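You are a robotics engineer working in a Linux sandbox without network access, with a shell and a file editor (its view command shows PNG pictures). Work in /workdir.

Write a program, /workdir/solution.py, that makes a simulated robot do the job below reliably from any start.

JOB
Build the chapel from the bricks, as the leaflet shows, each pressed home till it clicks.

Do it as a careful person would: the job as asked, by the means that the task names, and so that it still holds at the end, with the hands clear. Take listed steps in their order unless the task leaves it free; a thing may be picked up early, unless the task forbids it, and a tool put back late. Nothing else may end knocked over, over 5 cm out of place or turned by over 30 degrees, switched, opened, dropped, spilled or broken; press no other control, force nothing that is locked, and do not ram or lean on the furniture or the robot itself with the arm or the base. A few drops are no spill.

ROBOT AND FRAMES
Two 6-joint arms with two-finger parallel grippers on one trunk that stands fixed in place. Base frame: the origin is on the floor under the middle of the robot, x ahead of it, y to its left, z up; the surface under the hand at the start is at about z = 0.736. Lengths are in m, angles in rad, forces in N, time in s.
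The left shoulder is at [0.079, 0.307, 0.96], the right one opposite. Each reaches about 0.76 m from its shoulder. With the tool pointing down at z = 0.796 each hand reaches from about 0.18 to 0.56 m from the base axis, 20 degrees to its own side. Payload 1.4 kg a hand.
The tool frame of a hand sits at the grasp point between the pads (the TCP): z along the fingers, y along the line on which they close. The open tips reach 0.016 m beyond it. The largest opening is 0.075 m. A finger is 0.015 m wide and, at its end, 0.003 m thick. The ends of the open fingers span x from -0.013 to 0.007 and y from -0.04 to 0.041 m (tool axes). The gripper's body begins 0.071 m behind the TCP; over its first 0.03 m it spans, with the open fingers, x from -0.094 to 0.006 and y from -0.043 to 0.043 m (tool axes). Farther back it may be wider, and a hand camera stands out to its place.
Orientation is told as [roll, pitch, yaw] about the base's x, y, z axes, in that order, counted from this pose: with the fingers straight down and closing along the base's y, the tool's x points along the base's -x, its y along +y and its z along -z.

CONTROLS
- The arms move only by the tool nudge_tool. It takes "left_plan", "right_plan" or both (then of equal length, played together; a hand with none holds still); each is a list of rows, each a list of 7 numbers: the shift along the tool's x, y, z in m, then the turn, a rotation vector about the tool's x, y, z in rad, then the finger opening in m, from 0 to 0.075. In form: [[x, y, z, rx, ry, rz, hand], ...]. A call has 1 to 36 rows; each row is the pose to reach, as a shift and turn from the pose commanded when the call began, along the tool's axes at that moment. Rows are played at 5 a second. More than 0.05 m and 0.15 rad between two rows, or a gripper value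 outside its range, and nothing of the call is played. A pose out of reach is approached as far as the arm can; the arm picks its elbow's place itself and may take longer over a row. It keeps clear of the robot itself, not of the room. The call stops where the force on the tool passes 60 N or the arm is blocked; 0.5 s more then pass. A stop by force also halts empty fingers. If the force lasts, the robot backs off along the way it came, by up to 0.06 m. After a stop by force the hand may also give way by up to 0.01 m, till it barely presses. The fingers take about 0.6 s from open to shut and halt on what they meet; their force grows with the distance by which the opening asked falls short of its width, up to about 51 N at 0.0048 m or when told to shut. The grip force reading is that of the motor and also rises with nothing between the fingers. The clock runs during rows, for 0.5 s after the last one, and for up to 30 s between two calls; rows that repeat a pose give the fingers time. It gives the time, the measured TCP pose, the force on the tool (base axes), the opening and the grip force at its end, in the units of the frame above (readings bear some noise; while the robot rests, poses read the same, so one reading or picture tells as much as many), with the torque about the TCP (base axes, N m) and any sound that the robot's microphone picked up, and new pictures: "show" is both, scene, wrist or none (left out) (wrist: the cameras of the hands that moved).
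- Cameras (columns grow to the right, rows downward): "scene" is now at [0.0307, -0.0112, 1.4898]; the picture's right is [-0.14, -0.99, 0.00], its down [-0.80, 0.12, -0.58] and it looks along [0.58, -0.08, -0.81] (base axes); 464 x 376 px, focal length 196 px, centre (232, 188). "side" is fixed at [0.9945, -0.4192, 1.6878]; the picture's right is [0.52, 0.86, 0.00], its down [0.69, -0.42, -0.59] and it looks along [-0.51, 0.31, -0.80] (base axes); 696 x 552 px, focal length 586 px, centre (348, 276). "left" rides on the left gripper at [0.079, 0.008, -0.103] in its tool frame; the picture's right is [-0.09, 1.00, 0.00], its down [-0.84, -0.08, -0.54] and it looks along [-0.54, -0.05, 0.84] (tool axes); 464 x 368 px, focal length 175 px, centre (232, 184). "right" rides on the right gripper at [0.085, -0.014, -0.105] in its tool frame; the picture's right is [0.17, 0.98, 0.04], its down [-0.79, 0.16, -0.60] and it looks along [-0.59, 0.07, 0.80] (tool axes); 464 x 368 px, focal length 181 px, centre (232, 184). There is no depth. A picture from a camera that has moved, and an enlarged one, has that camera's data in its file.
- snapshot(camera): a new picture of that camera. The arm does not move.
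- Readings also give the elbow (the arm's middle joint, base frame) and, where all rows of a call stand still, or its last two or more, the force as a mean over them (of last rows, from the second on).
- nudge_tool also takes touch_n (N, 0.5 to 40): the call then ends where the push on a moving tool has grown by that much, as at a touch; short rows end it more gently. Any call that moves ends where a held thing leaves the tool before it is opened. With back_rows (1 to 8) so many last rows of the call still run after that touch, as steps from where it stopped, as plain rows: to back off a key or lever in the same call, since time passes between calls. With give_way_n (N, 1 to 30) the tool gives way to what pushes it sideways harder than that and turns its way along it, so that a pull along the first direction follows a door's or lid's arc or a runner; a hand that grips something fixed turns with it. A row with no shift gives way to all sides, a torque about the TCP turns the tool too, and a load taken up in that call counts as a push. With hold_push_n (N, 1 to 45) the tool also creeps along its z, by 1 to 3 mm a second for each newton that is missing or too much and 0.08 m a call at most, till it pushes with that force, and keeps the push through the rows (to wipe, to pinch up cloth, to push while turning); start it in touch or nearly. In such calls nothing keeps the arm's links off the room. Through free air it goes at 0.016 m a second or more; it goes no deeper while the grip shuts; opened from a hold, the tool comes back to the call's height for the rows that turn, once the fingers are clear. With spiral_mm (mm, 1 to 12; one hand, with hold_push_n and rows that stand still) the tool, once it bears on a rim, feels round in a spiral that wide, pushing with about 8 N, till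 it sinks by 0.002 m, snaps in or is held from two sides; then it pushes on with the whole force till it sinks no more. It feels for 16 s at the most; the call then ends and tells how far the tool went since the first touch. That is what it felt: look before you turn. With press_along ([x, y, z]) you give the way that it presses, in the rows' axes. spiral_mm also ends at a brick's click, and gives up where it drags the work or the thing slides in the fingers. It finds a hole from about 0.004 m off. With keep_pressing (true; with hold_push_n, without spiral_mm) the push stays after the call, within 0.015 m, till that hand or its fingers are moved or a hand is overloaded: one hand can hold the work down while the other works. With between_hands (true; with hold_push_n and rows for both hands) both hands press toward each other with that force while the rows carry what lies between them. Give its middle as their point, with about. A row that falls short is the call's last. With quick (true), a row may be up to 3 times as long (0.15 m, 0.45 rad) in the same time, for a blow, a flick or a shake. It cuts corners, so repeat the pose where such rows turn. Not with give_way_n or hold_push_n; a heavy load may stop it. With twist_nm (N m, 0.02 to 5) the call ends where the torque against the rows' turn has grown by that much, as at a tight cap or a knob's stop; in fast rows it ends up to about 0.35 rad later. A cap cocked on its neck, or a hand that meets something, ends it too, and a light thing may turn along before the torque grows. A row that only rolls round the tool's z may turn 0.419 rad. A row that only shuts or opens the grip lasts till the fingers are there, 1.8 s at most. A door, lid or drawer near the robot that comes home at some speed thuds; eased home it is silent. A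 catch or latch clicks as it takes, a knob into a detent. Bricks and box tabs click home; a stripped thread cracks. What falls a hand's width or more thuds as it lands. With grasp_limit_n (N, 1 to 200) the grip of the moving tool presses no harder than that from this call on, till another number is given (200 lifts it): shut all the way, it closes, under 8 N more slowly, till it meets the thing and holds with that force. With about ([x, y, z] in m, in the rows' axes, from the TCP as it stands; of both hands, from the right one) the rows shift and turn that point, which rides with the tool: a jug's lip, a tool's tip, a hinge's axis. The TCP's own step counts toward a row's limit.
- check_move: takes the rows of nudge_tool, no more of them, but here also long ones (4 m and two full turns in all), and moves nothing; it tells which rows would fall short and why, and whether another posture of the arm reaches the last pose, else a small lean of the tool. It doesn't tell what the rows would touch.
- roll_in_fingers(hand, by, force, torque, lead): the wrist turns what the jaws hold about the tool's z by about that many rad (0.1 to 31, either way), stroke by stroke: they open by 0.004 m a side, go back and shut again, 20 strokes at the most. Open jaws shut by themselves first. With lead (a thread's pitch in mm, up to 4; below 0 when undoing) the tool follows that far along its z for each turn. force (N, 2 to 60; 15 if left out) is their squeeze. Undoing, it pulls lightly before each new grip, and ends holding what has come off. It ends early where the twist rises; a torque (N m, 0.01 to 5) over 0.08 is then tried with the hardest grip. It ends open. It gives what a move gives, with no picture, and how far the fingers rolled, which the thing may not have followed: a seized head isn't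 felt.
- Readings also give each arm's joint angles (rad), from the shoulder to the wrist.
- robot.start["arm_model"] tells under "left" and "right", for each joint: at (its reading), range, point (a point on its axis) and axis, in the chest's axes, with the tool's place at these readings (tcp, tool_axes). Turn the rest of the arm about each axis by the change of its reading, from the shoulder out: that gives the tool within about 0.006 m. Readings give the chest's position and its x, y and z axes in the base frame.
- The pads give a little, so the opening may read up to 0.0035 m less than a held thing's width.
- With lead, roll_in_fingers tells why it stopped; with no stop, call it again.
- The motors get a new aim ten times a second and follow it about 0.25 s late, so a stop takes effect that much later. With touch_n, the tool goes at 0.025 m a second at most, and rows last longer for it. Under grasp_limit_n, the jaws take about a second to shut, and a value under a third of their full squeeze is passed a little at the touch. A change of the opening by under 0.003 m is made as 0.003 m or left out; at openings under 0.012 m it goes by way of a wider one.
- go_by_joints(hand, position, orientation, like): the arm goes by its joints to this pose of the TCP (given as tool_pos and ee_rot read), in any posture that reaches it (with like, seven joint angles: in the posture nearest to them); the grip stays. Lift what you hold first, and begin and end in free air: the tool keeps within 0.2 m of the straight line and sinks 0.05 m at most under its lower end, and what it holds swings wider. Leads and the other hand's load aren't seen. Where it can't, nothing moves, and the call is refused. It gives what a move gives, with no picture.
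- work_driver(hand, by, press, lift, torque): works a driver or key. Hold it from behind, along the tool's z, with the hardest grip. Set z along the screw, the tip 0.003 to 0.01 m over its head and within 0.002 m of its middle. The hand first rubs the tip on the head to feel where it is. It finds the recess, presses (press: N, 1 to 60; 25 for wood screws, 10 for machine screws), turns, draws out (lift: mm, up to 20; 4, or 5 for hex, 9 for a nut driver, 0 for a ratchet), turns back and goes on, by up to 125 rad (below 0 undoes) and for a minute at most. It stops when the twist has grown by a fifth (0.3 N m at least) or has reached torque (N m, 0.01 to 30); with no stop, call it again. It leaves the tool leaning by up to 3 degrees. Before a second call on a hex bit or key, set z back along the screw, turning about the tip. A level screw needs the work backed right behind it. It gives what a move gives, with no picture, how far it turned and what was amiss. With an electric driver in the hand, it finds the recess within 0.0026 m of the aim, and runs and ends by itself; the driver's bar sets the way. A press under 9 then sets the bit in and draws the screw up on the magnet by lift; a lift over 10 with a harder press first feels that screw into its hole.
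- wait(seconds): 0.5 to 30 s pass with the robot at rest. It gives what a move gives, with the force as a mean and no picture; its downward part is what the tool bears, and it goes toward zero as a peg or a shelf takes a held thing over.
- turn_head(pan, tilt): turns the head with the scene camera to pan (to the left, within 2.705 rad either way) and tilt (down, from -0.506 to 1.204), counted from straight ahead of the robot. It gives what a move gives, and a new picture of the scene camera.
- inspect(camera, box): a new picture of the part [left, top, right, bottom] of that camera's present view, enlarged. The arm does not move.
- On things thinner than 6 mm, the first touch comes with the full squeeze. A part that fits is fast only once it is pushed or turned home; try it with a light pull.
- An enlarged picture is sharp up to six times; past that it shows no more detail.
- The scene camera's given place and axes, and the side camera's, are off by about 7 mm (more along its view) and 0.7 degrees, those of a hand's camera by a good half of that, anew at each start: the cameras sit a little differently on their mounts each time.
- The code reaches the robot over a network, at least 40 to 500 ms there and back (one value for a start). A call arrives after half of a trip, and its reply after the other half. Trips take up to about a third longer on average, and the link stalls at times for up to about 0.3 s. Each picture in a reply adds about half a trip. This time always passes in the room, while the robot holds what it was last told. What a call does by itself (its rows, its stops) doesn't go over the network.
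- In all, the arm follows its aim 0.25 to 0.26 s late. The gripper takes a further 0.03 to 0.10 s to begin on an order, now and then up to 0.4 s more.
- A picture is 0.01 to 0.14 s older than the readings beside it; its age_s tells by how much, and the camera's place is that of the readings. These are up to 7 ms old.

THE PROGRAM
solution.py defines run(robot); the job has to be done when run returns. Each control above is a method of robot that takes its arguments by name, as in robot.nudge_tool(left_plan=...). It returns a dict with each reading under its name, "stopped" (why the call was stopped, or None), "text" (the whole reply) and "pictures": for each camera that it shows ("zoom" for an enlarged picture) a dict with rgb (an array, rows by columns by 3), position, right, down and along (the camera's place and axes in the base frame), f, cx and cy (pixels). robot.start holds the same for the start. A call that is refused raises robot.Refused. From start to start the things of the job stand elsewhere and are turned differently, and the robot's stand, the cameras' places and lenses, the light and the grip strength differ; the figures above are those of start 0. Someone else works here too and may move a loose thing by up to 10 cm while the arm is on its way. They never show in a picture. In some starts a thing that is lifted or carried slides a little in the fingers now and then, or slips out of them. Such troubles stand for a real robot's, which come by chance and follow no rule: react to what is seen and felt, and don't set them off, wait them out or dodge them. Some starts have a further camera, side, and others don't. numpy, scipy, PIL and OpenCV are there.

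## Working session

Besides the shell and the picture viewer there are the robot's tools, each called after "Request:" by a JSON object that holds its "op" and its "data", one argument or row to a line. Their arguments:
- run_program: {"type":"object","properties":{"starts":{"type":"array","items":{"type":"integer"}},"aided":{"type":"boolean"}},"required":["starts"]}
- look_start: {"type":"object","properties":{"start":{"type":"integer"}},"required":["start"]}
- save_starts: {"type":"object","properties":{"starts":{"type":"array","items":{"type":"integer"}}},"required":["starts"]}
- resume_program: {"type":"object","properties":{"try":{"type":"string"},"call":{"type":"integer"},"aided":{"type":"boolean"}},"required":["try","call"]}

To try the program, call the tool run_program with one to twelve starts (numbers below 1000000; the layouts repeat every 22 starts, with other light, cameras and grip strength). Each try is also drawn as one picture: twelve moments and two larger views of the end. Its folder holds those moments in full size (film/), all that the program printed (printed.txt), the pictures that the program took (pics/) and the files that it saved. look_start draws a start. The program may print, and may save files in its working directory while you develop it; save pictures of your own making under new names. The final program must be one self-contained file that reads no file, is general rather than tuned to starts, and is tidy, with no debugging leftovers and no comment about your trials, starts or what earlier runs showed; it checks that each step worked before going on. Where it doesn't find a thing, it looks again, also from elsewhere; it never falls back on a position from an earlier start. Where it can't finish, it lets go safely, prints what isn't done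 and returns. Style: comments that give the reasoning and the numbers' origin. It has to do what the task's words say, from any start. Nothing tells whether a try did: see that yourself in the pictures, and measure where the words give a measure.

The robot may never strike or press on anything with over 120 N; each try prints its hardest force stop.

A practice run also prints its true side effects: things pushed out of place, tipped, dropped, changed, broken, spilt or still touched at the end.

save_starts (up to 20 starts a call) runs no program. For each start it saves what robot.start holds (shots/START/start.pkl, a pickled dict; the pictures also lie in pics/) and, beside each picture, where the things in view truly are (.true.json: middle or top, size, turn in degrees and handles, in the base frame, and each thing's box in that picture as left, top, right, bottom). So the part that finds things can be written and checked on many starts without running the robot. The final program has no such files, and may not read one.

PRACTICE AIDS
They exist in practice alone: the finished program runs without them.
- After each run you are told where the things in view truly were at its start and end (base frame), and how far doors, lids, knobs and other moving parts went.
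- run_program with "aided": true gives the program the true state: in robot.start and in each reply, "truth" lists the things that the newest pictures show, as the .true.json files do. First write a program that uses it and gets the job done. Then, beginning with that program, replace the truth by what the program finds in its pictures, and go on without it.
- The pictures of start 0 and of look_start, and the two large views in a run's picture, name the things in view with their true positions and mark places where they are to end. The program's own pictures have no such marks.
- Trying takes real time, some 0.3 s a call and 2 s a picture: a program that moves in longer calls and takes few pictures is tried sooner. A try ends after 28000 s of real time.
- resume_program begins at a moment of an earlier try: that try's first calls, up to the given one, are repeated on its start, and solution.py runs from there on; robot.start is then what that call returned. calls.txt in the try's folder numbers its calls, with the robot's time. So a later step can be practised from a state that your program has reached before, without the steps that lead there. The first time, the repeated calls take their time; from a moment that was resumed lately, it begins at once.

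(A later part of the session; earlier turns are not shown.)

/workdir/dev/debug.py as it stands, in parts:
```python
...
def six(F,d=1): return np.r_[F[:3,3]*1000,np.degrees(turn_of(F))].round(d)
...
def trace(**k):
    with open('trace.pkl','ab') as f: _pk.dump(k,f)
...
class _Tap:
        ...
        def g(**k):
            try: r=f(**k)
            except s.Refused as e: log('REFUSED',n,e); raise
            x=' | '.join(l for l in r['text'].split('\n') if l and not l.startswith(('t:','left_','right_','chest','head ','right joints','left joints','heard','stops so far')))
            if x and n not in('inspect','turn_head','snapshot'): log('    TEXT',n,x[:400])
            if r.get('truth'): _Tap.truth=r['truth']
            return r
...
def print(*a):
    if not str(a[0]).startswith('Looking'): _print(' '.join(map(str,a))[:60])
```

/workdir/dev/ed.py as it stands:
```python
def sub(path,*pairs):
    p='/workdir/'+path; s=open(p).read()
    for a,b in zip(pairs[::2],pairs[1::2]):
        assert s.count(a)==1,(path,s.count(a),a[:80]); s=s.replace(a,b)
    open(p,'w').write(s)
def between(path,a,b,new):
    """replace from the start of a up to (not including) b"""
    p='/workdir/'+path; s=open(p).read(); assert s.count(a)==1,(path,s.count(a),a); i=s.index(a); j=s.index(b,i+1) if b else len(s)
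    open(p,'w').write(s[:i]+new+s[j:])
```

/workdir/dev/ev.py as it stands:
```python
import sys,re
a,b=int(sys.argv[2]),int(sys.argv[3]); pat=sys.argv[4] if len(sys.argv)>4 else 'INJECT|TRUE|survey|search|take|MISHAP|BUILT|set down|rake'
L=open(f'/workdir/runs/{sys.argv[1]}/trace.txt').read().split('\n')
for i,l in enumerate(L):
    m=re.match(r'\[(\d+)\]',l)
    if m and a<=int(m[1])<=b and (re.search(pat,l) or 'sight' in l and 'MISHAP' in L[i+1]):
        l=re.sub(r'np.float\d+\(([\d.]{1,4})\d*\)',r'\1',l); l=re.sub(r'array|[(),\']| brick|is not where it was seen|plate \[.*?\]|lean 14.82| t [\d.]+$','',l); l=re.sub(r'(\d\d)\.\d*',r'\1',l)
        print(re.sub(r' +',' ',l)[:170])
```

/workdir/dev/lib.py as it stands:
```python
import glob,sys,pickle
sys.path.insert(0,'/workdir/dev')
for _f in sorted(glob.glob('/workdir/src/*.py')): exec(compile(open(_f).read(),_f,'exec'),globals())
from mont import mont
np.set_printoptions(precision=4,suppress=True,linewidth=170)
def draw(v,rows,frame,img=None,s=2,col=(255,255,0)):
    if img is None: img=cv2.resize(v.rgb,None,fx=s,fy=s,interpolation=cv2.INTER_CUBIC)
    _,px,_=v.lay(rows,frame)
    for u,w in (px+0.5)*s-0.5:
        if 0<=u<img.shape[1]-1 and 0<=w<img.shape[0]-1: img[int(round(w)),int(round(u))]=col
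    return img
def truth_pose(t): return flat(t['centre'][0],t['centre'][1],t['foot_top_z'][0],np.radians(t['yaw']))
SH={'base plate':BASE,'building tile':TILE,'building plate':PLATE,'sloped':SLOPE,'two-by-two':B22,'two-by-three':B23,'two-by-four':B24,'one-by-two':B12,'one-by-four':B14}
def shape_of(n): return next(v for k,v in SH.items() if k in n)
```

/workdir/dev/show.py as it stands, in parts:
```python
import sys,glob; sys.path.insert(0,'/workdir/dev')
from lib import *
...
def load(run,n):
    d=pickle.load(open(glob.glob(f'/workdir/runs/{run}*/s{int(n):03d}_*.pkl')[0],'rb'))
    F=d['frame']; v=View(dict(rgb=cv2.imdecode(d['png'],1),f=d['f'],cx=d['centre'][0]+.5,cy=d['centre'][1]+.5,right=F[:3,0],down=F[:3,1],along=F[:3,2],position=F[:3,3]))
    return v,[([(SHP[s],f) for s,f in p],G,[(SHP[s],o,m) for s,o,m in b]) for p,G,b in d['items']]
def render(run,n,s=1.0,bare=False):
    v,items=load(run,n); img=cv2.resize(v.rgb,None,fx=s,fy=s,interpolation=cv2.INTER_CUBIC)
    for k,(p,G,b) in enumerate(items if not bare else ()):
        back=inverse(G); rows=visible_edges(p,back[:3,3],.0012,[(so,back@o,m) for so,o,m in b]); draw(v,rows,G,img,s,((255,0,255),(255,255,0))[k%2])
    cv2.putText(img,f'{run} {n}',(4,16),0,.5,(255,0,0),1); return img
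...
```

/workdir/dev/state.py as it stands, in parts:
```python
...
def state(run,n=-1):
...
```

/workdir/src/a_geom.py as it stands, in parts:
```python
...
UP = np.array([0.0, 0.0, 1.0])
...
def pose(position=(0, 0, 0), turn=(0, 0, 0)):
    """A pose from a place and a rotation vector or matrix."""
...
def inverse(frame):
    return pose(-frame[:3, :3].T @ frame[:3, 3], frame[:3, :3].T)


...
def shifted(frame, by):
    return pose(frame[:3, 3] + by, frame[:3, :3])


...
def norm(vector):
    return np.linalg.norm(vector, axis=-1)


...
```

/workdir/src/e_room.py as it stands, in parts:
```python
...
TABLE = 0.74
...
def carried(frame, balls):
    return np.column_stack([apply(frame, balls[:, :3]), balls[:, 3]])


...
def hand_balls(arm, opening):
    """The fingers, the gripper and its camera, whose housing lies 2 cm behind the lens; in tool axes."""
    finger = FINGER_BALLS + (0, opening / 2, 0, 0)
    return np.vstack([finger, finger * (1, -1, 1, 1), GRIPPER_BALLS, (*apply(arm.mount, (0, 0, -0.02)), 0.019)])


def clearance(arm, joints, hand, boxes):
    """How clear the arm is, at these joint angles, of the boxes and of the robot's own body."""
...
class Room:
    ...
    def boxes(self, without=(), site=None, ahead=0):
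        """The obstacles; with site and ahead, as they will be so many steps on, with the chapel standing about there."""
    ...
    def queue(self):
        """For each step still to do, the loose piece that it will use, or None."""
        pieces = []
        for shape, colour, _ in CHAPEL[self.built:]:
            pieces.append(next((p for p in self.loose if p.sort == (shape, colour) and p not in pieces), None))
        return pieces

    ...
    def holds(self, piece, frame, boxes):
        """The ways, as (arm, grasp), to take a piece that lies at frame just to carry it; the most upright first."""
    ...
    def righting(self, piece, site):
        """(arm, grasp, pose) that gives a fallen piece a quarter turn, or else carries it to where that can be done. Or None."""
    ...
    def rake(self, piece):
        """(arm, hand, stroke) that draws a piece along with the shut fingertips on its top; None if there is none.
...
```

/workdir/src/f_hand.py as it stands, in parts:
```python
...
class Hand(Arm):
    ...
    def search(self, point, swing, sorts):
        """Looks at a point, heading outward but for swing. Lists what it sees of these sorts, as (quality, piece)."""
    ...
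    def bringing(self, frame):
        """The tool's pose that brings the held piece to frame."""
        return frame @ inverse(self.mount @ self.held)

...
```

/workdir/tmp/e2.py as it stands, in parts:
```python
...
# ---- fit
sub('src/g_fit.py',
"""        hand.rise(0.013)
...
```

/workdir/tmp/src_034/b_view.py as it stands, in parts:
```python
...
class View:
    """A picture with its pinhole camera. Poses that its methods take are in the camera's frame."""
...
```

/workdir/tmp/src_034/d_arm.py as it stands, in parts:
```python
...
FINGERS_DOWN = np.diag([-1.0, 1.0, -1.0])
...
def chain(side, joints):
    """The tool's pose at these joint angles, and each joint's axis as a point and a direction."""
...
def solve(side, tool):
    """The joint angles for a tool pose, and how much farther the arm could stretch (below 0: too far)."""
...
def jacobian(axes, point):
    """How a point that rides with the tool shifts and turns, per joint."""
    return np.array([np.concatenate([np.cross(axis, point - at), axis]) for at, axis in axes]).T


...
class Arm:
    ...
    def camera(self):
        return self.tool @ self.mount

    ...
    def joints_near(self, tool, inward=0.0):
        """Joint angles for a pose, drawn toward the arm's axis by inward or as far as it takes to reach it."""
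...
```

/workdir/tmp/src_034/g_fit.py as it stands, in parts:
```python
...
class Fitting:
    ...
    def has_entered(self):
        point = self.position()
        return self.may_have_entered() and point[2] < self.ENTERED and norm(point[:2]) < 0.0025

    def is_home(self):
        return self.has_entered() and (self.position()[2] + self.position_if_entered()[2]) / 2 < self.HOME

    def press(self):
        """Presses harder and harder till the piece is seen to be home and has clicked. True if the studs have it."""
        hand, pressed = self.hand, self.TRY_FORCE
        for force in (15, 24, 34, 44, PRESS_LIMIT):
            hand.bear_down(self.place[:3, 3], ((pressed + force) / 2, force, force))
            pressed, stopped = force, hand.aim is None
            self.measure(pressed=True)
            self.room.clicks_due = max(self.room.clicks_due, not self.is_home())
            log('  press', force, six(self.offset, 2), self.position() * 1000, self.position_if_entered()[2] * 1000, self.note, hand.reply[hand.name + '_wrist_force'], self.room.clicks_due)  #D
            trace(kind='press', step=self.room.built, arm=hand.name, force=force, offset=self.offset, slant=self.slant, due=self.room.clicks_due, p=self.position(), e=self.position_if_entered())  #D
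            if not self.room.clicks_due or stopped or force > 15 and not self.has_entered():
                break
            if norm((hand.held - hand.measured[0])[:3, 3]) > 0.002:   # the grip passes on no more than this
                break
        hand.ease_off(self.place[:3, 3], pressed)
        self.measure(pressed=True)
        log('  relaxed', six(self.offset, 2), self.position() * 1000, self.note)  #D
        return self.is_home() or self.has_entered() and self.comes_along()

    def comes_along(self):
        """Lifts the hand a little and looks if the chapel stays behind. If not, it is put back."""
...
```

```bash
cd /workdir && sed -n 588,660p runs/035_start53/trace.txt | sed 's/  */ /g;s/\[ /[/g' | cut -c1-175 | grep -v "sight\|miss"
```

```text
[366] take left light blue 2x2 brick [440.04 264.67] lean 14.82 t 1812.70
[368] width 30.50 [-0.5 -0.3 0.1 -0.2 -0.2 -0.2]
[368] held 0.93 [0.4 -0. -0.2 -0.3 -0.2 0.3]
[370] hover [-4. -1. 33. 0.2 -0.2 0.3] q 0.90 0.84 moved [-0.7 -1.4 -0.8] tilt [-0.18 0.36]
[371] peck 0 123456 [2.97 1.78 4.56 0.44 0.32 -0.13] [2.97 1.82 4.6 ] q 0.88 0.88 moved [-0.6 0.6 0. ] 
[372] peck 1 1234 [-2.15 0.28 4.55 0.21 0.18 -0.79] [-2.15 0.33 4.59] q 0.89 0.88 moved [0.4 0.2 0. ] 
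[373] peck 2 1234 [-0.12 -0.65 2.66 0.06 0.14 -0.49] [-0.11 -0.6 2.71] q 0.87 0.88 moved [0.7 0.1 -0. ] 
[373] heard 'click'
[374] press 15 [-0.02 -0.43 0.19 0.27 0.19 -0.47] [-0.02 -0.38 0.24] 0.56 q 0.90 0.88 moved [-0.1 -0.3 -0. ] [0.3, 0.1, 17.6] 0
[375] relaxed [-0.01 -0.49 0.18 0.3 0.2 -0.49] [-0.01 -0.44 0.23] q 0.88 0.88 moved [-0. 0.1 0. ]
[376] lift test [0.2 -0.4 0.8 -0.1 0.2 0. ] q 0.88 0.86 moved [0.3 -0.4 0. ]
[376] stayed 0.88 123.42
[377] BUILT 13 light blue 2x2 brick t 1960.40 due 0
[377] take right red 2x2 plate [545.76 -505.67] lean 14.82 t 1922.80
[377] crept 2.79
[379] width 30.50 [-0.6 2.9 -0.6 -0.2 0.3 -0.4]
[379] held 0.92 [-0.6 0.2 0.6 0.1 0.1 -0.1]
[381] hover [-2.5 1. 33.7 -0.5 -0.1 0.1] q 0.90 0.88 moved [2.5 1.8 0.3] tilt [0.2 0.11]
[382] peck 0 123456 [-2.93 -0.25 2.85 -0.25 0.06 -0.47] [-2.93 -0.25 2.85] q 0.88 0.92 moved [-1. 1.2 0.4] 
[383] peck 1 1234 [-1.7 -2.65 2.85 -0.27 0.27 -0.75] [-3.56 -2.8 4.6 ] q 0.89 0.93 moved [-0.4 0.8 -0. ] 
[384] peck 2 1234 [2.07 0.34 2.74 -0.34 0.25 -0.65] [0.21 0.18 4.49] q 0.89 0.93 moved [0.3 -0.5 -0. ] 
[385] press 15 [2.26 0.32 2.77 -0.32 0.57 -0.64] [0.42 0.16 4.52] 4.93 q 0.87 0.93 moved [-0.2 0. -0. ] [-0.3, -1.3, 18.6] 1
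[386] press 24 [3.23 0.22 2.09 -0.42 1.51 -0.56] [1.43 0.07 3.84] 5.23 q 0.87 0.93 moved [-0.4 0.1 -0.1] [1.0, -0.4, 26.1] 1
[387] relaxed [2.56 0.19 2.36 -0.32 0.22 -0.48] [0.68 0.03 4.11] q 0.89 0.93 moved [0.6 0. -0.1]
[387] SLID 0.89 0.92 [0.6 -0.1 0.6 0. -0. -0. ]
[387] held 0.89 [-0.1 -0.1 -1.4 -0.1 -0.1 0.1]
[389] hover [21.3 11.4 34.6 0.2 -0.4 2.4] q 0.89 0.86 moved [-22.8 -10.6 -2.5] tilt [0.06 0.38]
[389] trouble the base plate has been moved
[389] MISHAP the base plate has been moved
[390] audit 13 [893, 963, 1114, 1237, 1374]
[390] set down red 2x2 plate [480. -500.]
[392] audit 13 [892, 962, 1113, 1237, 1375]
[392] take right red 2x2 plate [477.21 -495.47] lean 14.82 t 2037.80
[394] width 30.50 [-1.3 2.9 1.1 0. -0.1 -0.4]
[394] held 0.93 [0. 0.2 0.1 0.1 -0.1 -0.3]
[396] hover [2.9 0.6 33.3 -0.6 0.1 0.2] q 0.89 0.88 moved [-0.6 -0.8 0.1] tilt [0.1 0.22]
[397] peck 0 123456 [-0.84 3.23 3.23 0. 0.3 -0.26] [-0.84 3.23 3.23] q 0.86 0.93 moved [1.8 0.5 0.4] 
[398] peck 1 1234 [-0.68 1.68 2.78 0.2 0.4 -0.25] [-0.68 1.68 2.78] q 0.89 0.93 moved [-1.3 -0.3 -0.2] 
[399] press 15 [-0.8 1.66 2.76 0.24 0.41 -0.31] [-0.8 1.66 2.76] 1.10 q 0.89 0.93 moved [0.1 -0. 0.1] [1.6, 0.0, 19.5] 1
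[400] press 24 [-0.75 1.65 2.72 0.52 0.56 -0.43] [-0.75 1.65 2.72] 1.06 q 0.87 0.93 moved [-0. -0.1 0.1] [1.0, 0.5, 24.4] 1
[401] press 34 [-0.71 0.59 1.55 0.44 0.51 -0.33] [-0.71 0.59 1.55] 0.93 q 0.86 0.93 moved [0.1 -0.1 -0.1] [0.3, 0.3, 34.3] 1
[402] press 44 [-0.66 -0.24 0.96 0.36 0.5 -0.38] [-0.66 -0.24 0.96] 1.13 q 0.87 0.93 moved [-0. 0. 0.] [-0.2, -0.4, 41.5] 1
[403] relaxed [-0.71 -0.54 0.94 0.6 0.41 -0.09] [-0.71 -0.54 0.94] q 0.86 0.93 moved [0. 0.3 -0.3]
[404] lift test [-0.2 -1. 1.4 -0. -0.1 0.2] q 0.86 0.87 moved [-0.2 -1. 0.2]
[404] stayed 0.89 103.30
[408] top 8 [0.1, 0.0, 7.6] 1 [-0.45 -3.37 6.39]
[409] top 20 [0.4, -0.5, 21.7] 1 [0.35 -6.26 3.26]
[410] top 32 [1.7, 0.3, 31.1] 1 [1.38 -9.66 -2.07]
[411] top 43 [3.1, -0.5, 41.0] 1 [2.15 -9.91 -3.75]
[412] top 52 [1.0, 0.4, 50.6] 1 [2.37 -10.54 -5.41]
[413] BUILT 14 red 2x2 plate t 2111.20 due 1
[413] take right yellow 1x2 brick [281.09 82.19] lean 14.82 t 2111.20
[415] width 14.50 [-1.3 0.4 -0.7 -0. 0.1 0.3]
```

```bash
cd /workdir && python3 dev/show.py 0.75 035_start53:377,381,382,386,389b,396b,397b,403b
```

```text
(no output)
```

View /workdir/tmp/a.png

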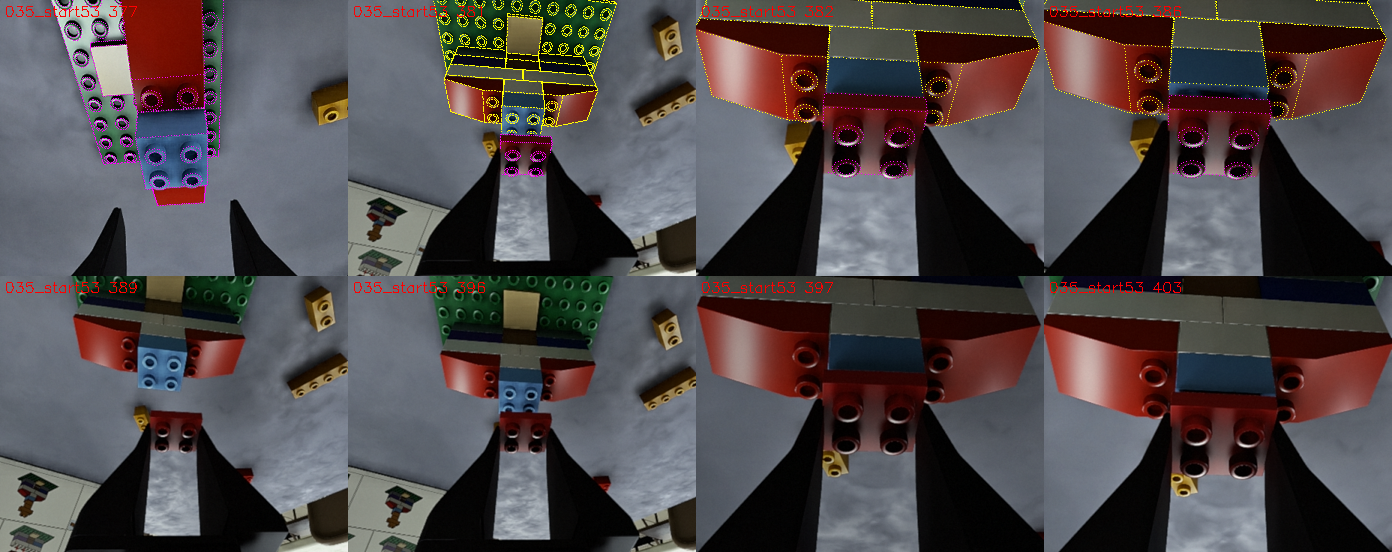

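```bash
cd /workdir && cat > dev/zoom.py <<'E'
import sys; sys.path.insert(0,'/workdir/dev')
from show import *
s=float(sys.argv[1]); x0,y0,x1,y1=[int(int(k)*s) for k in sys.argv[2].split(',')]; ims=[]
for a in sys.argv[3:]:
    run,ns=a.split(':')
    for n in ns.split(','):
        im=render(run,n.rstrip('b'),s,n.endswith('b'))[y0:y1,x0:x1]; im=np.uint8(255*(im/255.)**.7); cv2.putText(im,n,(4,14),0,.5,(0,255,255)); ims.append(im)
cols=max(1,int(1400//ims[0].shape[1])); ims+= [0*ims[0]]*(-len(ims)%cols if len(ims)>cols else 0)
cv2.imwrite('/workdir/tmp/a.png',np.vstack([np.hstack(ims[i:i+cols]) for i in range(0,len(ims),cols)])[...,::-1])
E
python3 dev/zoom.py 2.0 120,50,350,290 035_start53:395,397,398b,401b,403,405
```

```text
(no output)
```

View /workdir/tmp/a.png

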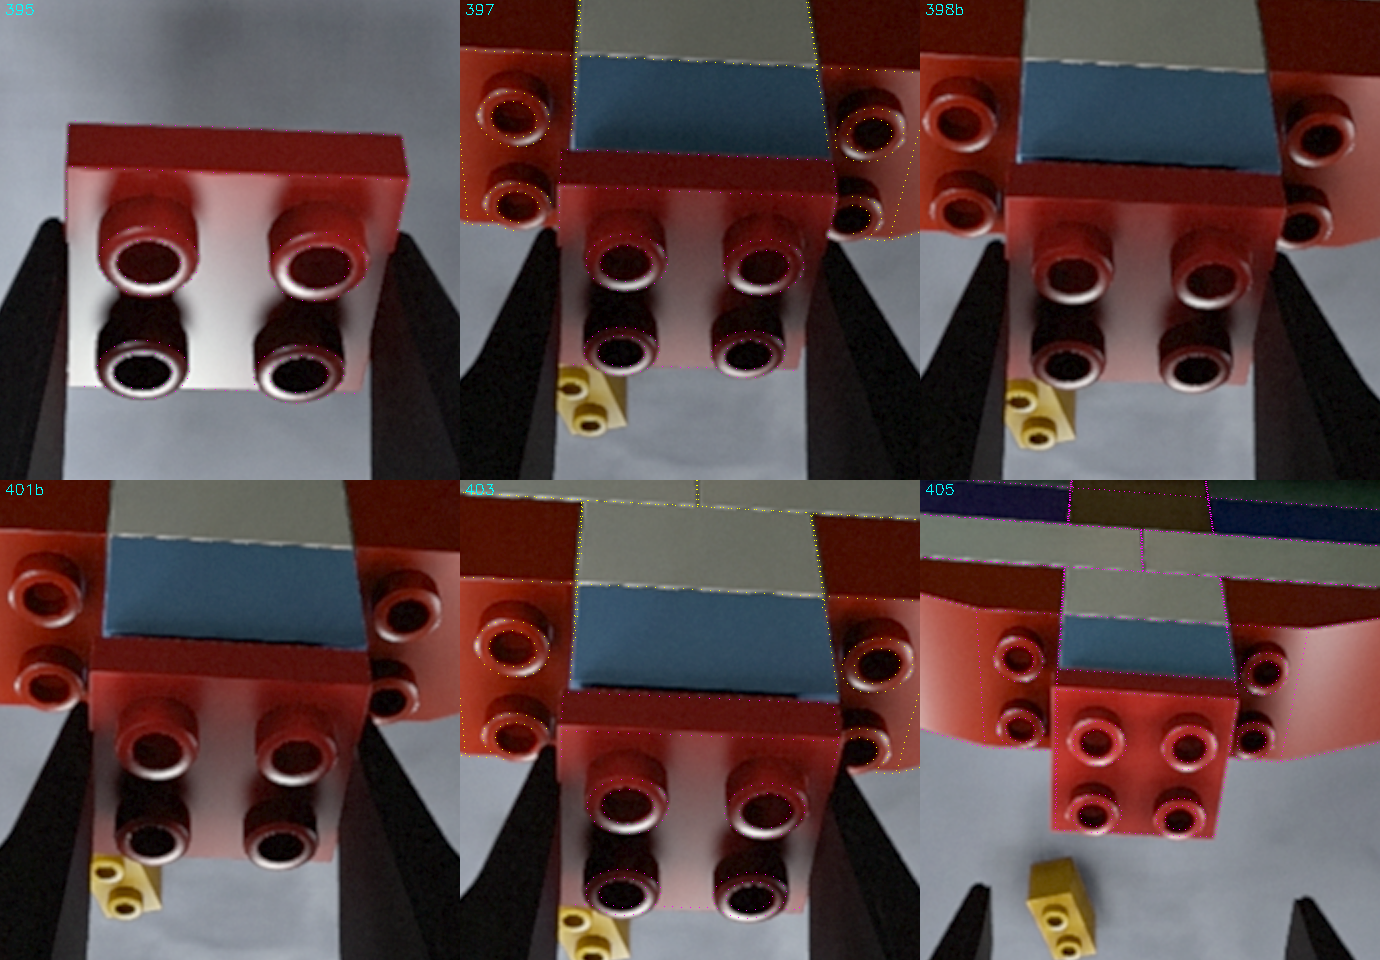

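```bash
cd /workdir && grep -H "BUILT.*due [1-9]" runs/0{28,3*}_*/trace.txt | sed 's/runs.//;s/.trace.txt//' | cut -c1-80; cat > tmp/r1.py <<'E'
import pickle,glob,sys,numpy as np,collections
np.set_printoptions(precision=1,suppress=True,linewidth=220)
D=collections.defaultdict(list)
for f in sorted(glob.glob('runs/028*/trace.pkl')+glob.glob('runs/03*/trace.pkl')+glob.glob('runs/04*/trace.pkl')):
    h=open(f,'rb')
    while 1:
        try: d=pickle.load(h)
        except EOFError: break
        if d['kind']=='peck' and d['n']==0: D[d['step']].append(d['offset'][2,3]*1000)
for k in sorted(D): a=np.sort(D[k]); print(k,len(a),np.percentile(a,[0,10,25,50,75,90,100]))
E
python3 tmp/r1.py; grep -h "^\[[0-9]*\]   top 8 " runs/03*/trace.txt | awk '{print $7}' | sort | uniq -c
```

```text
028_start11:[126] BUILT 4 grey 2x3 brick t 617.60 due 1
028_start11:[266] BUILT 11 red 2x3 sloped brick t 1207.90 due 1
028_start11:[288] BUILT 12 red 2x3 sloped brick t 1294.90 due 1
028_start11:[435] BUILT 17 yellow 1x4 brick t 1801.50 due 1
028_start16:[281] BUILT 14 red 2x2 plate t 1276.50 due 1
028_start5:[178] BUILT 6 blue 2x3 brick t 691.60 due 1
034_start15:[246] BUILT 10 white 2x2 brick t 1345.60 due 1
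034_start32:[232] BUILT 9 white 2x4 brick t 1281.20 due 1
035_start53:[413] BUILT 14 red 2x2 plate t 2111.20 due 1
035_start57:[121] BUILT 2 brown 2x2 brick t 704.40 due 1
0 14 [1.6 3.1 3.2 3.4 3.5 3.7 4.1]
1 14 [3.  3.1 3.3 3.6 3.9 3.9 4. ]
2 14 [3.8 3.9 4.  4.1 4.4 4.5 4.6]
3 14 [3.6 3.8 3.8 3.9 4.2 4.3 4.5]
4 13 [2.5 3.1 3.7 3.7 3.9 4.  4.1]
5 13 [3.5 3.7 3.8 4.  4.1 4.3 4.4]
6 12 [3.2 3.3 3.7 3.7 3.9 4.  4.2]
7 12 [2.6 3.2 4.2 4.5 4.7 4.9 5.2]
8 12 [3.9 4.  4.  4.1 4.4 4.5 4.6]
9 12 [2.6 3.  4.1 4.3 4.4 4.6 4.7]
10 12 [ 2.9  3.5  3.7  3.7  4.1  4.1 42. ]
11 11 [2.8 3.  3.  3.2 3.5 3.7 4. ]
12 10 [0.6 2.9 4.5 4.6 4.7 4.8 5.1]
13 10 [-15.2  -1.8   2.9   3.4   3.9   4.    4.2]
14 8 [3.3 3.4 3.6 3.7 4.9 8.2 8.6]
15 10 [0.2 2.8 3.5 4.3 4.7 4.8 5.2]
16 7 [3.6 4.1 4.5 4.9 5.2 5.5 5.7]
17 6 [4.1 4.3 4.5 4.6 4.7 4.8 4.8]
     20 0
      4 1
```

```bash
cd /workdir && f(){ awk -v a=$2 -v b=$3 '{n=substr($1,2,3)+0} n>=a&&n<=b' runs/$1/trace.txt | grep "peck\|press\|heard\|top\|BUILT\|relax" | sed 's/  */ /g;s/\[ /[/g;s/ q .*moved \[[^]]*\]//' | cut -c1-120; echo; }; f 034_start15 228 262 | grep -v "top [2-4]" | tail -22; f 035_start57 102 140 | grep -v "top [2-4]"| head -26; f 034_start32 214 246 | grep "heard\|BUILT\|press 52\|relax\|top 52"
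```

```text
[228] peck 0 123456 [-1.28 2.81 4.39 -0.28 -0.08 0.01] [-1.51 2.85 4.6 ] 
[229] peck 1 1234 [0.12 -1.36 4.28 -0.2 -0.21 -0.58] [-0.16 -1.32 4.55] 
[230] peck 2 1234 [0.24 -0.04 0.14 -0.16 -0.17 -0.31] [-0.04 0. 0.4 ] 
[231] press 15 [0.27 -0.04 0.15 -0.13 -0.19 -0.31] [-0.01 0.01 0.41] 0.40 [0.7, -0.9, 16.3] 1
[232] press 24 [0.23 -0.01 0.12 -0.16 -0.17 -0.28] [-0.05 0.04 0.39] 0.34 [1.1, 0.2, 25.8] 1
[233] press 34 [0.23 -0.02 0.16 -0.13 -0.2 -0.28] [-0.05 0.03 0.42] 0.37 [1.3, 0.3, 33.2] 1
[234] press 44 [0.23 -0.02 0.05 -0.08 -0.23 -0.29] [-0.05 0.02 0.31] 0.27 [-1.0, 0.4, 43.2] 1
[235] press 52 [0.26 -0.03 0.1 -0.07 -0.22 -0.27] [-0.02 0.02 0.36] 0.34 [0.4, 0.1, 49.2] 1
[236] relaxed [0.24 -0.03 0.11 -0.08 -0.16 -0.26] [-0.04 0.02 0.37]
[241] top 8 [0.5, 0.0, 6.4] 1 [-3.6 -1.33 18.58]
[245] top 52 [1.5, -0.5, 50.1] 1 [-11.04 -7.6 4.95]
[246] BUILT 10 white 2x2 brick t 1345.60 due 1
[261] peck 0 123456 [-5.32 3.47 4.11 -0.18 0.49 0.23] [-5.83 3.55 4.6 ] 
[262] peck 1 1234 [-1.92 -0.56 4.18 -0.11 0.47 -0.48] [-2.43 -0.47 4.68] 

[103] peck 0 123456 [2.66 1.47 3.34 -0.06 -0.12 -0.18] [2.77 2.95 4.6 ] 
[104] peck 1 1234 [-0.06 -1.33 -0.84 0.03 -0.12 0.14] [0.04 0.14 0.42] 
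[105] press 15 [0.01 -1.3 -0.87 0.04 -0.12 0.16] [0.11 0.17 0.39] 0.23 [1.8, -0.4, 16.2] 1
[106] press 24 [-0.05 -1.35 -0.81 0.05 -0.16 0.16] [0.05 0.12 0.45] 0.34 [0.2, 0.9, 26.5] 1
[107] press 34 [-0.07 -1.35 -0.85 0.04 -0.17 0.13] [0.03 0.12 0.41] 0.31 [1.2, -0.8, 34.1] 1
[108] press 44 [-0.06 -1.28 -0.91 0.06 -0.16 0.14] [0.04 0.19 0.35] 0.19 [1.1, 0.8, 43.3] 1
[109] press 52 [-0.06 -1.41 -0.87 0.02 -0.17 0.15] [0.04 0.06 0.39] 0.33 [2.0, 0.9, 49.2] 1
[110] relaxed [-0.06 -1.42 -0.98 0.08 -0.05 0.1 ] [0.05 0.05 0.28]
[116] top 8 [0.0, -0.1, 8.8] 1 [-1.96 -2.95 20.26]
[120] top 52 [0.9, -0.1, 48.6] 1 [-5.91 -13.69 5.14]
[121] BUILT 2 brown 2x2 brick t 704.40 due 1
[132] peck 0 123456 [2.44 4.54 3.99 0.54 0.2 0.14] [1.78 4.51 4.6 ] 
[133] peck 1 1234 [1.97 1.7 3.88 0.29 -0.05 -0.13] [1.25 1.67 4.54] 
[134] peck 2 1234 [0.58 0.05 2.54 0.25 -0.08 0.3 ] [-0.14 0.02 3.2 ] 
[134] heard 'click'
[135] press 15 [0.52 0.12 -0.37 0.32 0.01 0.3 ] [-0.2 0.09 0.29] 0.11 [2.0, 1.0, 15.2] 0
[136] relaxed [0.49 0.1 -0.32 0.32 -0.01 0.28] [-0.23 0.07 0.34]
[138] BUILT 3 grey 2x3 brick t 781.20 due 0

[221] press 52 [0.08 -0.11 0.03 -0.28 -0.02 -0.02] [-0.34 -0.07 0.4 ] 0.11 [-0.8, 1.4, 50.2] 1
[222] relaxed [0.09 -0.11 0. -0.3 0.01 -0.02] [-0.33 -0.07 0.37]
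[231] top 52 [-1.1, 0.2, 7.1] 1 [-1.82 -0.19 19.39]
[232] BUILT 9 white 2x4 brick t 1281.20 due 1
[241] heard 'click'
[243] relaxed [-0. 0.42 -0.13 -0.2 0.11 -0.38] [0.05 0.01 0.22]
[245] BUILT 10 white 2x2 brick t 1341.20 due 0
```

```bash
cd /workdir && cat > tmp/c1.py <<'E'
import glob,re,collections
C=collections.Counter()
for f in sorted(glob.glob('runs/028*/trace.txt')+glob.glob('runs/03*/trace.txt')+glob.glob('runs/04*/trace.txt')):
    L=open(f).read().split('\n'); z=None; clicks=[]; pend=0
    for l in L:
        if 'heard' in l and 'click' in l: pend+=1
        m=re.search(r'(peck|press|top) (\d+)',l)
        if m and m[1]=='peck':
            z=float(re.findall(r'\[([^\]]*)\]',l)[2].split()[2]); clicks=[]
        if m and pend: clicks.append(m[1] if m[1]=='peck' else m[0]); pend=0
        elif pend and 'heard' not in l: clicks.append('other:'+l.split()[1]); pend=0
        if 'BUILT' in l and z is not None: C['home' if z<1.2 else 'part',tuple(clicks)]+=1; z=None
for k in sorted(C): print(k,C[k])
E
python3 tmp/c1.py; grep -h heard runs/03*/trace.txt | cut -c7- | sort | uniq -c | sort -rn | head; awk '{n=substr($1,2,3)+0} n>=103&&n<=104' runs/035_start57/trace.txt | cut -c1-200
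```

```text
('home', ()) 5
('home', ('other:crept',)) 1
('home', ('other:lift',)) 1
('home', ('peck',)) 35
('home', ('peck', 'press 34')) 1
('home', ('press 15',)) 6
('home', ('press 24',)) 2
('home', ('press 34',)) 4
('home', ('press 34', 'top 20')) 1
('home', ('press 44',)) 3
('home', ('press 52',)) 1
('part', ()) 7
('part', ('other:crept',)) 2
('part', ('other:relaxed',)) 2
('part', ('press 15',)) 50
('part', ('press 15', 'top 8')) 1
('part', ('press 24',)) 42
('part', ('press 34',)) 16
('part', ('press 44',)) 11
('part', ('press 52',)) 3
('part', ('top 20',)) 2
('part', ('top 8',)) 1
     93     heard 'click'
      6     heard 'thud'
      1     heard 'thud, thud, thud, thud'
      1     heard 'pop, pop, pop, pop, pop, pop'
      1     heard 'click, click'
[103]   peck 0 123456 [ 2.66  1.47  3.34 -0.06 -0.12 -0.18] [2.77 2.95 4.6 ] q 0.80 0.90 moved [-0.7  0.6  0.1] 
[103]     crept 1.51
[104]   peck 1 1234   [-0.06 -1.33 -0.84  0.03 -0.12  0.14] [0.04 0.14 0.42] q 0.80 0.91 moved [-0.7  0.3 -0.8] 
```

```bash
cd /workdir && python3 - <<'E'
import sys; sys.path.insert(0,'dev')
from ed import *
sub('src/g_fit.py','''        return self.is_home() or self.has_entered() and self.comes_along()
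''','''        if self.is_home() and not self.room.clicks_due:
            return True
        # A piece on top of the studs can look home if it lies toward the camera. Without a click, a light pull decides.
        return (self.has_entered() or self.slid) and self.comes_along()
''')
E
grep -n -B7 -A1 "pop, pop" runs/03*/trace.txt | cut -d/ -f2- | sed 's/trace.txt//;s/  */ /g;s/\[ /[/g;s/ q .*moved \[[^]]*\]//' | cut -c1-150; python3 dev/ev.py 035_start46 96 146 | grep -v "survey\|BUILT"; python3 dev/ev.py 035_start46 200 211; grep "stopped in row" runs/035_start46/trace.txt | head -1 | cut -c1-300
```

```text
035_start53/-824-[520] take right yellow 1x2 brick [331.67 -39.52] lean 14.82 t 2936.10
035_start53/-825-[520] sight yellow 1x2 brick 0.88 [4.2 -0.9 -6.6 -0.5 -6.1 2.1]
035_start53/-826-[521] sight yellow 1x2 brick 0.83 [3.8 -0.6 2.8 -0.5 -1.7 0.8]
035_start53/-827-[522] miss 2.62 -0.97 4.22
035_start53/-828-[522] width 14.50 [2.5 1.4 -0.5 -0.8 1.7 -0.5]
035_start53/-829-[522] held 0.71 [3.2 -0.5 -5.8 -0. -0.1 -0.1]
035_start53/-830-[523] set down yellow 1x2 brick [300. 100.]
035_start53/:831:[523] heard 'pop, pop, pop, pop, pop, pop'
035_start53/-832-[523] SLID 0.34 0.71 [-1.2 -0.2 1.2 -0. 0. 0. ]
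[096] take left grey 2x3 [371 508] 
[100] INJECT 3 grey 2x3
[100] MISHAP the grey 2x3 slipped out of the left hand
[101] take right grey 2x3 [447 -58] 
[101] sight grey 2x3 0.55 [-0.7 2. 6. -0.9 1. -1. ]
[102] MISHAP the grey 2x3 
[103] TRUE grey two-by-three bric [67 64 16] tilt 20 [ 0. 33]
[103] TRUE grey two-by-three bric [-39 16 18] tilt 0 [ 6. 30]
[104] search left -0.34 grey 2x3 0.72 83 [ 74 38 23 -67 42 -150]
[105] search right 0.34 grey 2x3 0.96 176 [ 68 61 5.9 -20 -2.6 12]
[106] take right grey 2x3 [441 -60] 
[109] set down grey 2x3 [ 400 -260]
[111] take right grey 2x3 [ 395 -260] 
[123] take left brown 2x2 [594 253] 
[127] INJECT 4 brown 2x2
[127] MISHAP the brown 2x2 slipped out of the left hand
[128] take left brown 2x2 [483 2.69] lean 50
[131] set down brown 2x2 [380 340]
[133] take left brown 2x2 [375 331] 
[136] set down brown 2x2 [440 320]
[138] take left brown 2x2 [435 322] lean 50
[141] set down brown 2x2 [380 340]
[142] MISHAP the left arm stopped short: stopped in row 6 left hand: the force on the tool passed its limit at 60 N the readings are from after the stop; the commanded po
[143] set down brown 2x2 [380 340]
[145] take right yellow 1x4 [ 419 -127 ] 
[200] INJECT 6 purple 2x3
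[200] MISHAP the purple 2x3 slipped out of the left hand
[201] survey 13 missing [purple 2x3] fallen [] leftovers [[0.35 -0.14 0.75]]
[201] TRUE purple two-by-three br [152 -26 16] tilt 90 [ 0. 31]
[202] search left -0.06 purple 2x3 None
[203] search right 0.06 purple 2x3 None
[204] search left -1.36 purple 2x3 None
[205] search right 1.36 purple 2x3 None
[206] search left 0.74 purple 2x3 None
[207] search right -0.74 purple 2x3 None
[208] search left -0.06 purple 2x3 0.78 98 [166 -28 16 -77 -57 54]
[209] search right 0.06 purple 2x3 0.76 84 [145 -31 29 21 100 -5.1]
[210] search right 1.36 purple 2x3 0.87 89 [163 -30 16 -76 -56 56]
[210] MISHAP the purple 2x3 is out of reach
[211] survey 14 missing [] fallen [2x3[-90 0]] leftovers []
[211] MISHAP the purple 2x3 is out of reach
[142]     TEXT nudge_tool stopped in row 6 (left hand): the force on the tool passed its limit at 60 N (the readings are from after the stop); the commanded pose is now the measured one
```

```bash
cd /workdir && cat dev/state.py; cat > tmp/d1.py <<'E'
import sys; sys.path.insert(0,'/workdir/dev')
from state import *
r,site=state('035_start46',211)
p=r.queue()[0]; print(p.shape.name,p.frame, r.plate.frame[:2,3])
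print([(q.name,q.frame[:2,3].round(3)) for q in r.loose if norm((q.frame-p.frame)[:2,3])<.13])
B=r.boxes([p]); print([(a.name,round(np.degrees(g.lean))) for a,g in r.holds(p,p.frame,B)]); print(r.righting(p,r.plate.frame) is not None, r.rake(p) is not None)
E
python3 tmp/d1.py 2>&1 | tail -12; python3 dev/show.py 0.7 035_start46:141,142; cp tmp/a.png tmp/b.png; python3 dev/seek.py 035_start46:208,210; python3 -c "
import cv2,numpy as np
a,b=cv2.imread('tmp/a.png'),cv2.imread('tmp/b.png'); h=min(len(a),len(b)); cv2.imwrite('tmp/a.png',np.hstack([b[:h],a[:h]]))"; grep -n "stop" runs/035_start46/calls.txt | cut -c1-200 | head
```

```text
import sys,glob; sys.path.insert(0,'/workdir/dev')
from lib import *
import lib
lib.log=print; lib.six=lambda F,d=1: np.r_[F[:3,3]*1000,np.degrees(turn_of(F))].round(d)
SHP={s.name:s for s in sum(RESTS.values(),[BASE])+[f for k in RESTS for f in falls(k,True)]}
class R: start=pickle.load(open('/workdir/shots/0/start.pkl','rb'))
def state(run,n=-1):
    d=pickle.load(open(sorted(glob.glob(f'/workdir/runs/{run}*/d[0-9][0-9][0-9]*.pkl'))[n],'rb'))
    b=Builder(R); r=b.room; r.outline=d['outline']; r.leaflet=d['leaflet']; r.built=d['built']; b.site=d['site']
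    r.plate=Piece(BASE,'green',d['plate']); r.loose=[Piece(SHP[s],c,f) for s,c,f in d['found']]
    for h,x in zip(b.hands,d['hands']):
        h.joints,h.error,h.mount,h.width,h.held=(x[k] for k in ('joints','error','mount','width','held'))
        h.grasp=x['grasp'] and Grasp(*x['grasp'])
        if x['piece']: h.piece=next((p for p in r.loose+[r.plate] if np.allclose(p.frame,x['piece'][2])),None) or Piece(SHP[x['piece'][0]],*x['piece'][1:])
    return b
Traceback (most recent call last):
  File "/workdir/tmp/d1.py", line 3, in <module>
    r,site=state('035_start46',211)
           ~~~~~^^^^^^^^^^^^^^^^^^^
  File "/workdir/dev/state.py", line 8, in state
    d=pickle.load(open(sorted(glob.glob(f'/workdir/runs/{run}*/d[0-9][0-9][0-9]*.pkl'))[n],'rb'))
                       ~~~~~~~~~~~~~~~~~~~~~~~~~~~~~~~~~~~~~~~~~~~~~~~~~~~~~~~~~~~~~~~~^^^
IndexError: list index out of range
```

View /workdir/tmp/a.png

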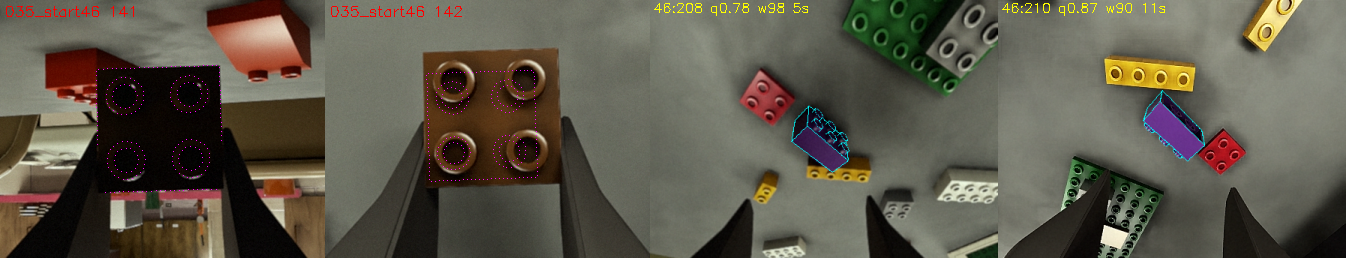

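```bash
cd /workdir && awk '{n=substr($1,2,3)+0} (n>=130&&n<=133)||(n>=140&&n<=144)' runs/035_start46/trace.txt | sed 's/  */ /g;s/\[ /[/g' | cut -c1-130; cat dev/call.py; head -3 runs/035_start46/calls.txt | cut -c1-200; grep "take.*red 2x3\|take.*white 2x2" -A12 runs/035_start46/trace.txt | grep "take\|set down" | head -8 | cut -c1-90
```

```text
[130] miss 0.56 0.88 7.23
[130] width 30.70 [-0.3 -1.1 0.3 0.1 -0.1 -0.1]
[130] held 0.81 [0.6 -0.3 -0.8 0.1 -0.6 -0.1]
[131] set down brown 2x2 brick [380. 340.]
[132] sight brown 2x2 brick 0.89 [1.6 3.8 0. 6.1 -0.2 -1. ]
[133] take left brown 2x2 brick [375.75 331.66] lean 14.82 t 840.50
[133] sight brown 2x2 brick 0.91 [-1.8 -0.2 1.5 -0.4 -0.2 0.2]
[140] miss 0.24 -1.18 6.42
[140] width 31.00 [0.8 0.8 0.6 0.3 0. -0.3]
[140] held 0.83 [-1. -0.3 0.4 -0. -0.3 -0. ]
[141] set down brown 2x2 brick [380. 340.]
[142] TEXT nudge_tool stopped in row 6 (left hand): the force on the tool passed its limit at 60 N (the readings are from after th
[142] MISHAP the left arm stopped short: stopped in row 6 (left hand): the force on the tool passed its limit at 60 N (the reading
[143] audit 4 [559, 661, 790, 991, 1188]
[143] survey 15 missing [] fallen [] plate [376.7 2.1 740. -0. -0. -90. ] leftovers []
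[143] set down brown 2x2 brick [380. 340.]
[143] sight brown 2x2 brick 0.96 [1.6 -3.6 -3.5 -2. -1.9 0.7]
import sys,glob,json,pickle,numpy as np
run='/workdir/runs/'+sys.argv[1]
calls=[l.split() for l in open(run+'/calls.txt') if 'inspect' in l]
zs=sorted(glob.glob(run+'/pics/*_zoom.json'),key=lambda f:int(f.split('/')[-1].split('_')[0]))
J=[json.load(open(z)) for z in zs]; P=np.array([[*j['position'],j['f']/1e3] for j in J]); print(len(calls),len(zs))
for n in sys.argv[2:]:
    d=pickle.load(open(glob.glob(f'{run}/s{int(n):03d}_*.pkl')[0],'rb')); e=np.linalg.norm(P-[*d['frame'][:3,3],d['f']/1e3],axis=1); print(n,calls[e.argmin()],e.min())
1 1.4 s go_by_joints
2 3.4 s go_by_joints
3 4.7 s turn_head
[024] take left white 2x2 brick [627.08  90.6 ] lean 33.00 t 163.30
[027] set down white 2x2 brick [560. 340.]
[029] take right red 2x3 sloped brick [ 552.83 -301.46] lean 14.82 t 201.20
[032] set down red 2x3 sloped brick [ 560. -300.]
[034] take left red 2x3 sloped brick [462.61 461.27] lean 14.82 t 229.40
[037] set down red 2x3 sloped brick [440. 420.]
[039] take left yellow 1x2 brick [330.7  143.71] lean 14.82 t 280.10
```

```bash
cd /workdir && python3 dev/call.py 035_start46 132 142; cat > tmp/d1.py <<'E'
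import sys; sys.path.insert(0,'/workdir/dev')
from state import *
fs=sorted(glob.glob('/workdir/runs/035_start46/d[0-9]*.pkl')); k=[f[-7:-4] for f in fs].index('142')
b=state('035_start46',k); h=b.hands[0]; r=b.room
print('joints',h.joints,'tool',lib.six(h.tool),'piece',lib.six(h.camera@h.held))
B=carried(h.tool,hand_balls(h,h.width)); print('low',np.round((B[:,2]-B[:,3]-TABLE)*1000)[20:]); print(B[20:,:2].round(3).tolist())
print([(q.name,q.frame[:2,3].round(3)) for q in r.loose if norm(q.frame[:2,3]-(.45,.35))<.25]); print(clearance(h,h.joints,hand_balls(h,h.width)[20:],r.boxes([h.piece])))
t,ax=chain(h.side,h.joints+h.error[:6]); print([(a[0]+h.error[6:]).round(3) for a in ax]); print(h.error)
from show import load
for n in (132,142):
    v,it=load('035_start46',n); print(n,lib.six(v.frame),lib.six(it[0][1]))
print(lib.six(h.held))
E
python3 tmp/d1.py
```

```text
363 363
132 ['458', '835.1', 's', 'inspect'] 0.0
142 ['493', '894.5', 's', 'inspect'] 0.0
joints [ 0.6142  0.7135  2.1777  0.4027  2.2853 -1.4036] tool [370.6 350.  761.5 128.4 -80.   45.8] piece [ 376.5  337.3  741.9   -1.7   -0.  -154.3]
low [ 17.  17.  53.  53.  45.  78. 122. 141. 153.]
[[0.343, 0.459], [0.303, 0.44], [0.362, 0.421], [0.323, 0.402], [0.325, 0.448], [0.312, 0.477], [0.343, 0.413], [0.356, 0.386], [0.364, 0.345]]
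[('brown 2x2 brick', array([0.439, 0.326])), ('yellow 1x2 brick', array([0.337, 0.16 ])), ('purple 2x3 brick', array([0.379, 0.241])), ('yellow 1x2 brick', array([0.508, 0.226])), ('white 2x2 brick', array([0.563, 0.344])), ('red 2x3 sloped brick', array([0.434, 0.418])), ('red 2x4 brick', array([0.539, 0.46 ]))]
0.028559528763208435
[array([0.066, 0.307, 0.96 ]), array([0.082, 0.318, 0.96 ]), array([0.226, 0.418, 1.158]), array([0.321, 0.484, 0.934]), array([0.311, 0.478, 0.86 ]), array([0.311, 0.478, 0.86 ])]
[-0.006   0.0104  0.0045 -0.0148 -0.0298  0.0389  0.006   0.0067  0.0001]
132 [ 364.8  345.8  950.7   39.6 -175.3    9.1] [-14.2   6.6 193.7 176.   -4.3   0.2]
142 [ 362.8  347.5  941.4   40.7 -174.4    6.6] [-16.7  -2.2 184.5 177.7  -3.2   0.8]
[-10.7  -3.2 150.4 176.7  -2.6  -0.3]
```

```bash
cd /workdir && cat >> tmp/d1.py <<'E'
J=jacobian(ax,t[:3,3]); print(np.linalg.svd(J)[1]); print(np.abs(np.linalg.inv(J.T)[:3])@np.array([.64,2.5,1.5,.18,.17,.15]))
import json
zs=sorted(glob.glob('runs/035_start46/pics/*_zoom.json'),key=lambda f:int(f.split('/')[-1].split('_')[0]))
v,it=load('035_start46',142)
told=inverse(chain(1,solve(1,pose(R.start['left_tool_pos'],Rotation.from_euler('xyz',R.start['left_ee_rot']).as_matrix()@FINGERS_DOWN))[0])[0])@View(R.start['pictures']['left']).frame
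j0=solve(1,v.frame@inverse(h.mount))[0]; print('from',j0); h2=h.joints; h.joints=j0
fr=h.camera@it[0][1]; print('to',h.joints_near(h.bringing(shifted(fr,-UP*.004))), solve(1,h.bringing(fr)))
E
python3 tmp/d1.py | tail -5; sed -n 490,499p runs/035_start46/calls.txt | tr '\n' ';'; sed -n 456,462p runs/035_start46/calls.txt | tr '\n' ';'
```

```text
[-10.7  -3.2 150.4 176.7  -2.6  -0.3]
[1.9198 1.2724 1.0061 0.2327 0.1922 0.1308]
[ 9.8239 11.908  10.2476]
from [ 0.6298  0.5698  2.168   0.5591  2.2718 -1.3846]
to [ 0.6325  0.7141  2.1536  0.419   2.2908 -1.3861] (array([ 0.6327,  0.7285,  2.116 ,  0.4473,  2.2601, -1.3392]), np.float64(0.21076215231173162))
490 892.0 s nudge_tool;491 894.0 s nudge_tool;492 894.2 s inspect;493 894.5 s inspect;494 896.5 s nudge_tool;495 897.4 s go_by_joints;496 899.3 s nudge_tool;497 903.1 s nudge_tool;498 904.2 s turn_head;499 904.5 s inspect;456 834.6 s nudge_tool;457 834.8 s inspect;458 835.1 s inspect;459 837.3 s nudge_tool;460 838.6 s nudge_tool;461 840.5 s nudge_tool;462 840.8 s inspect;
```

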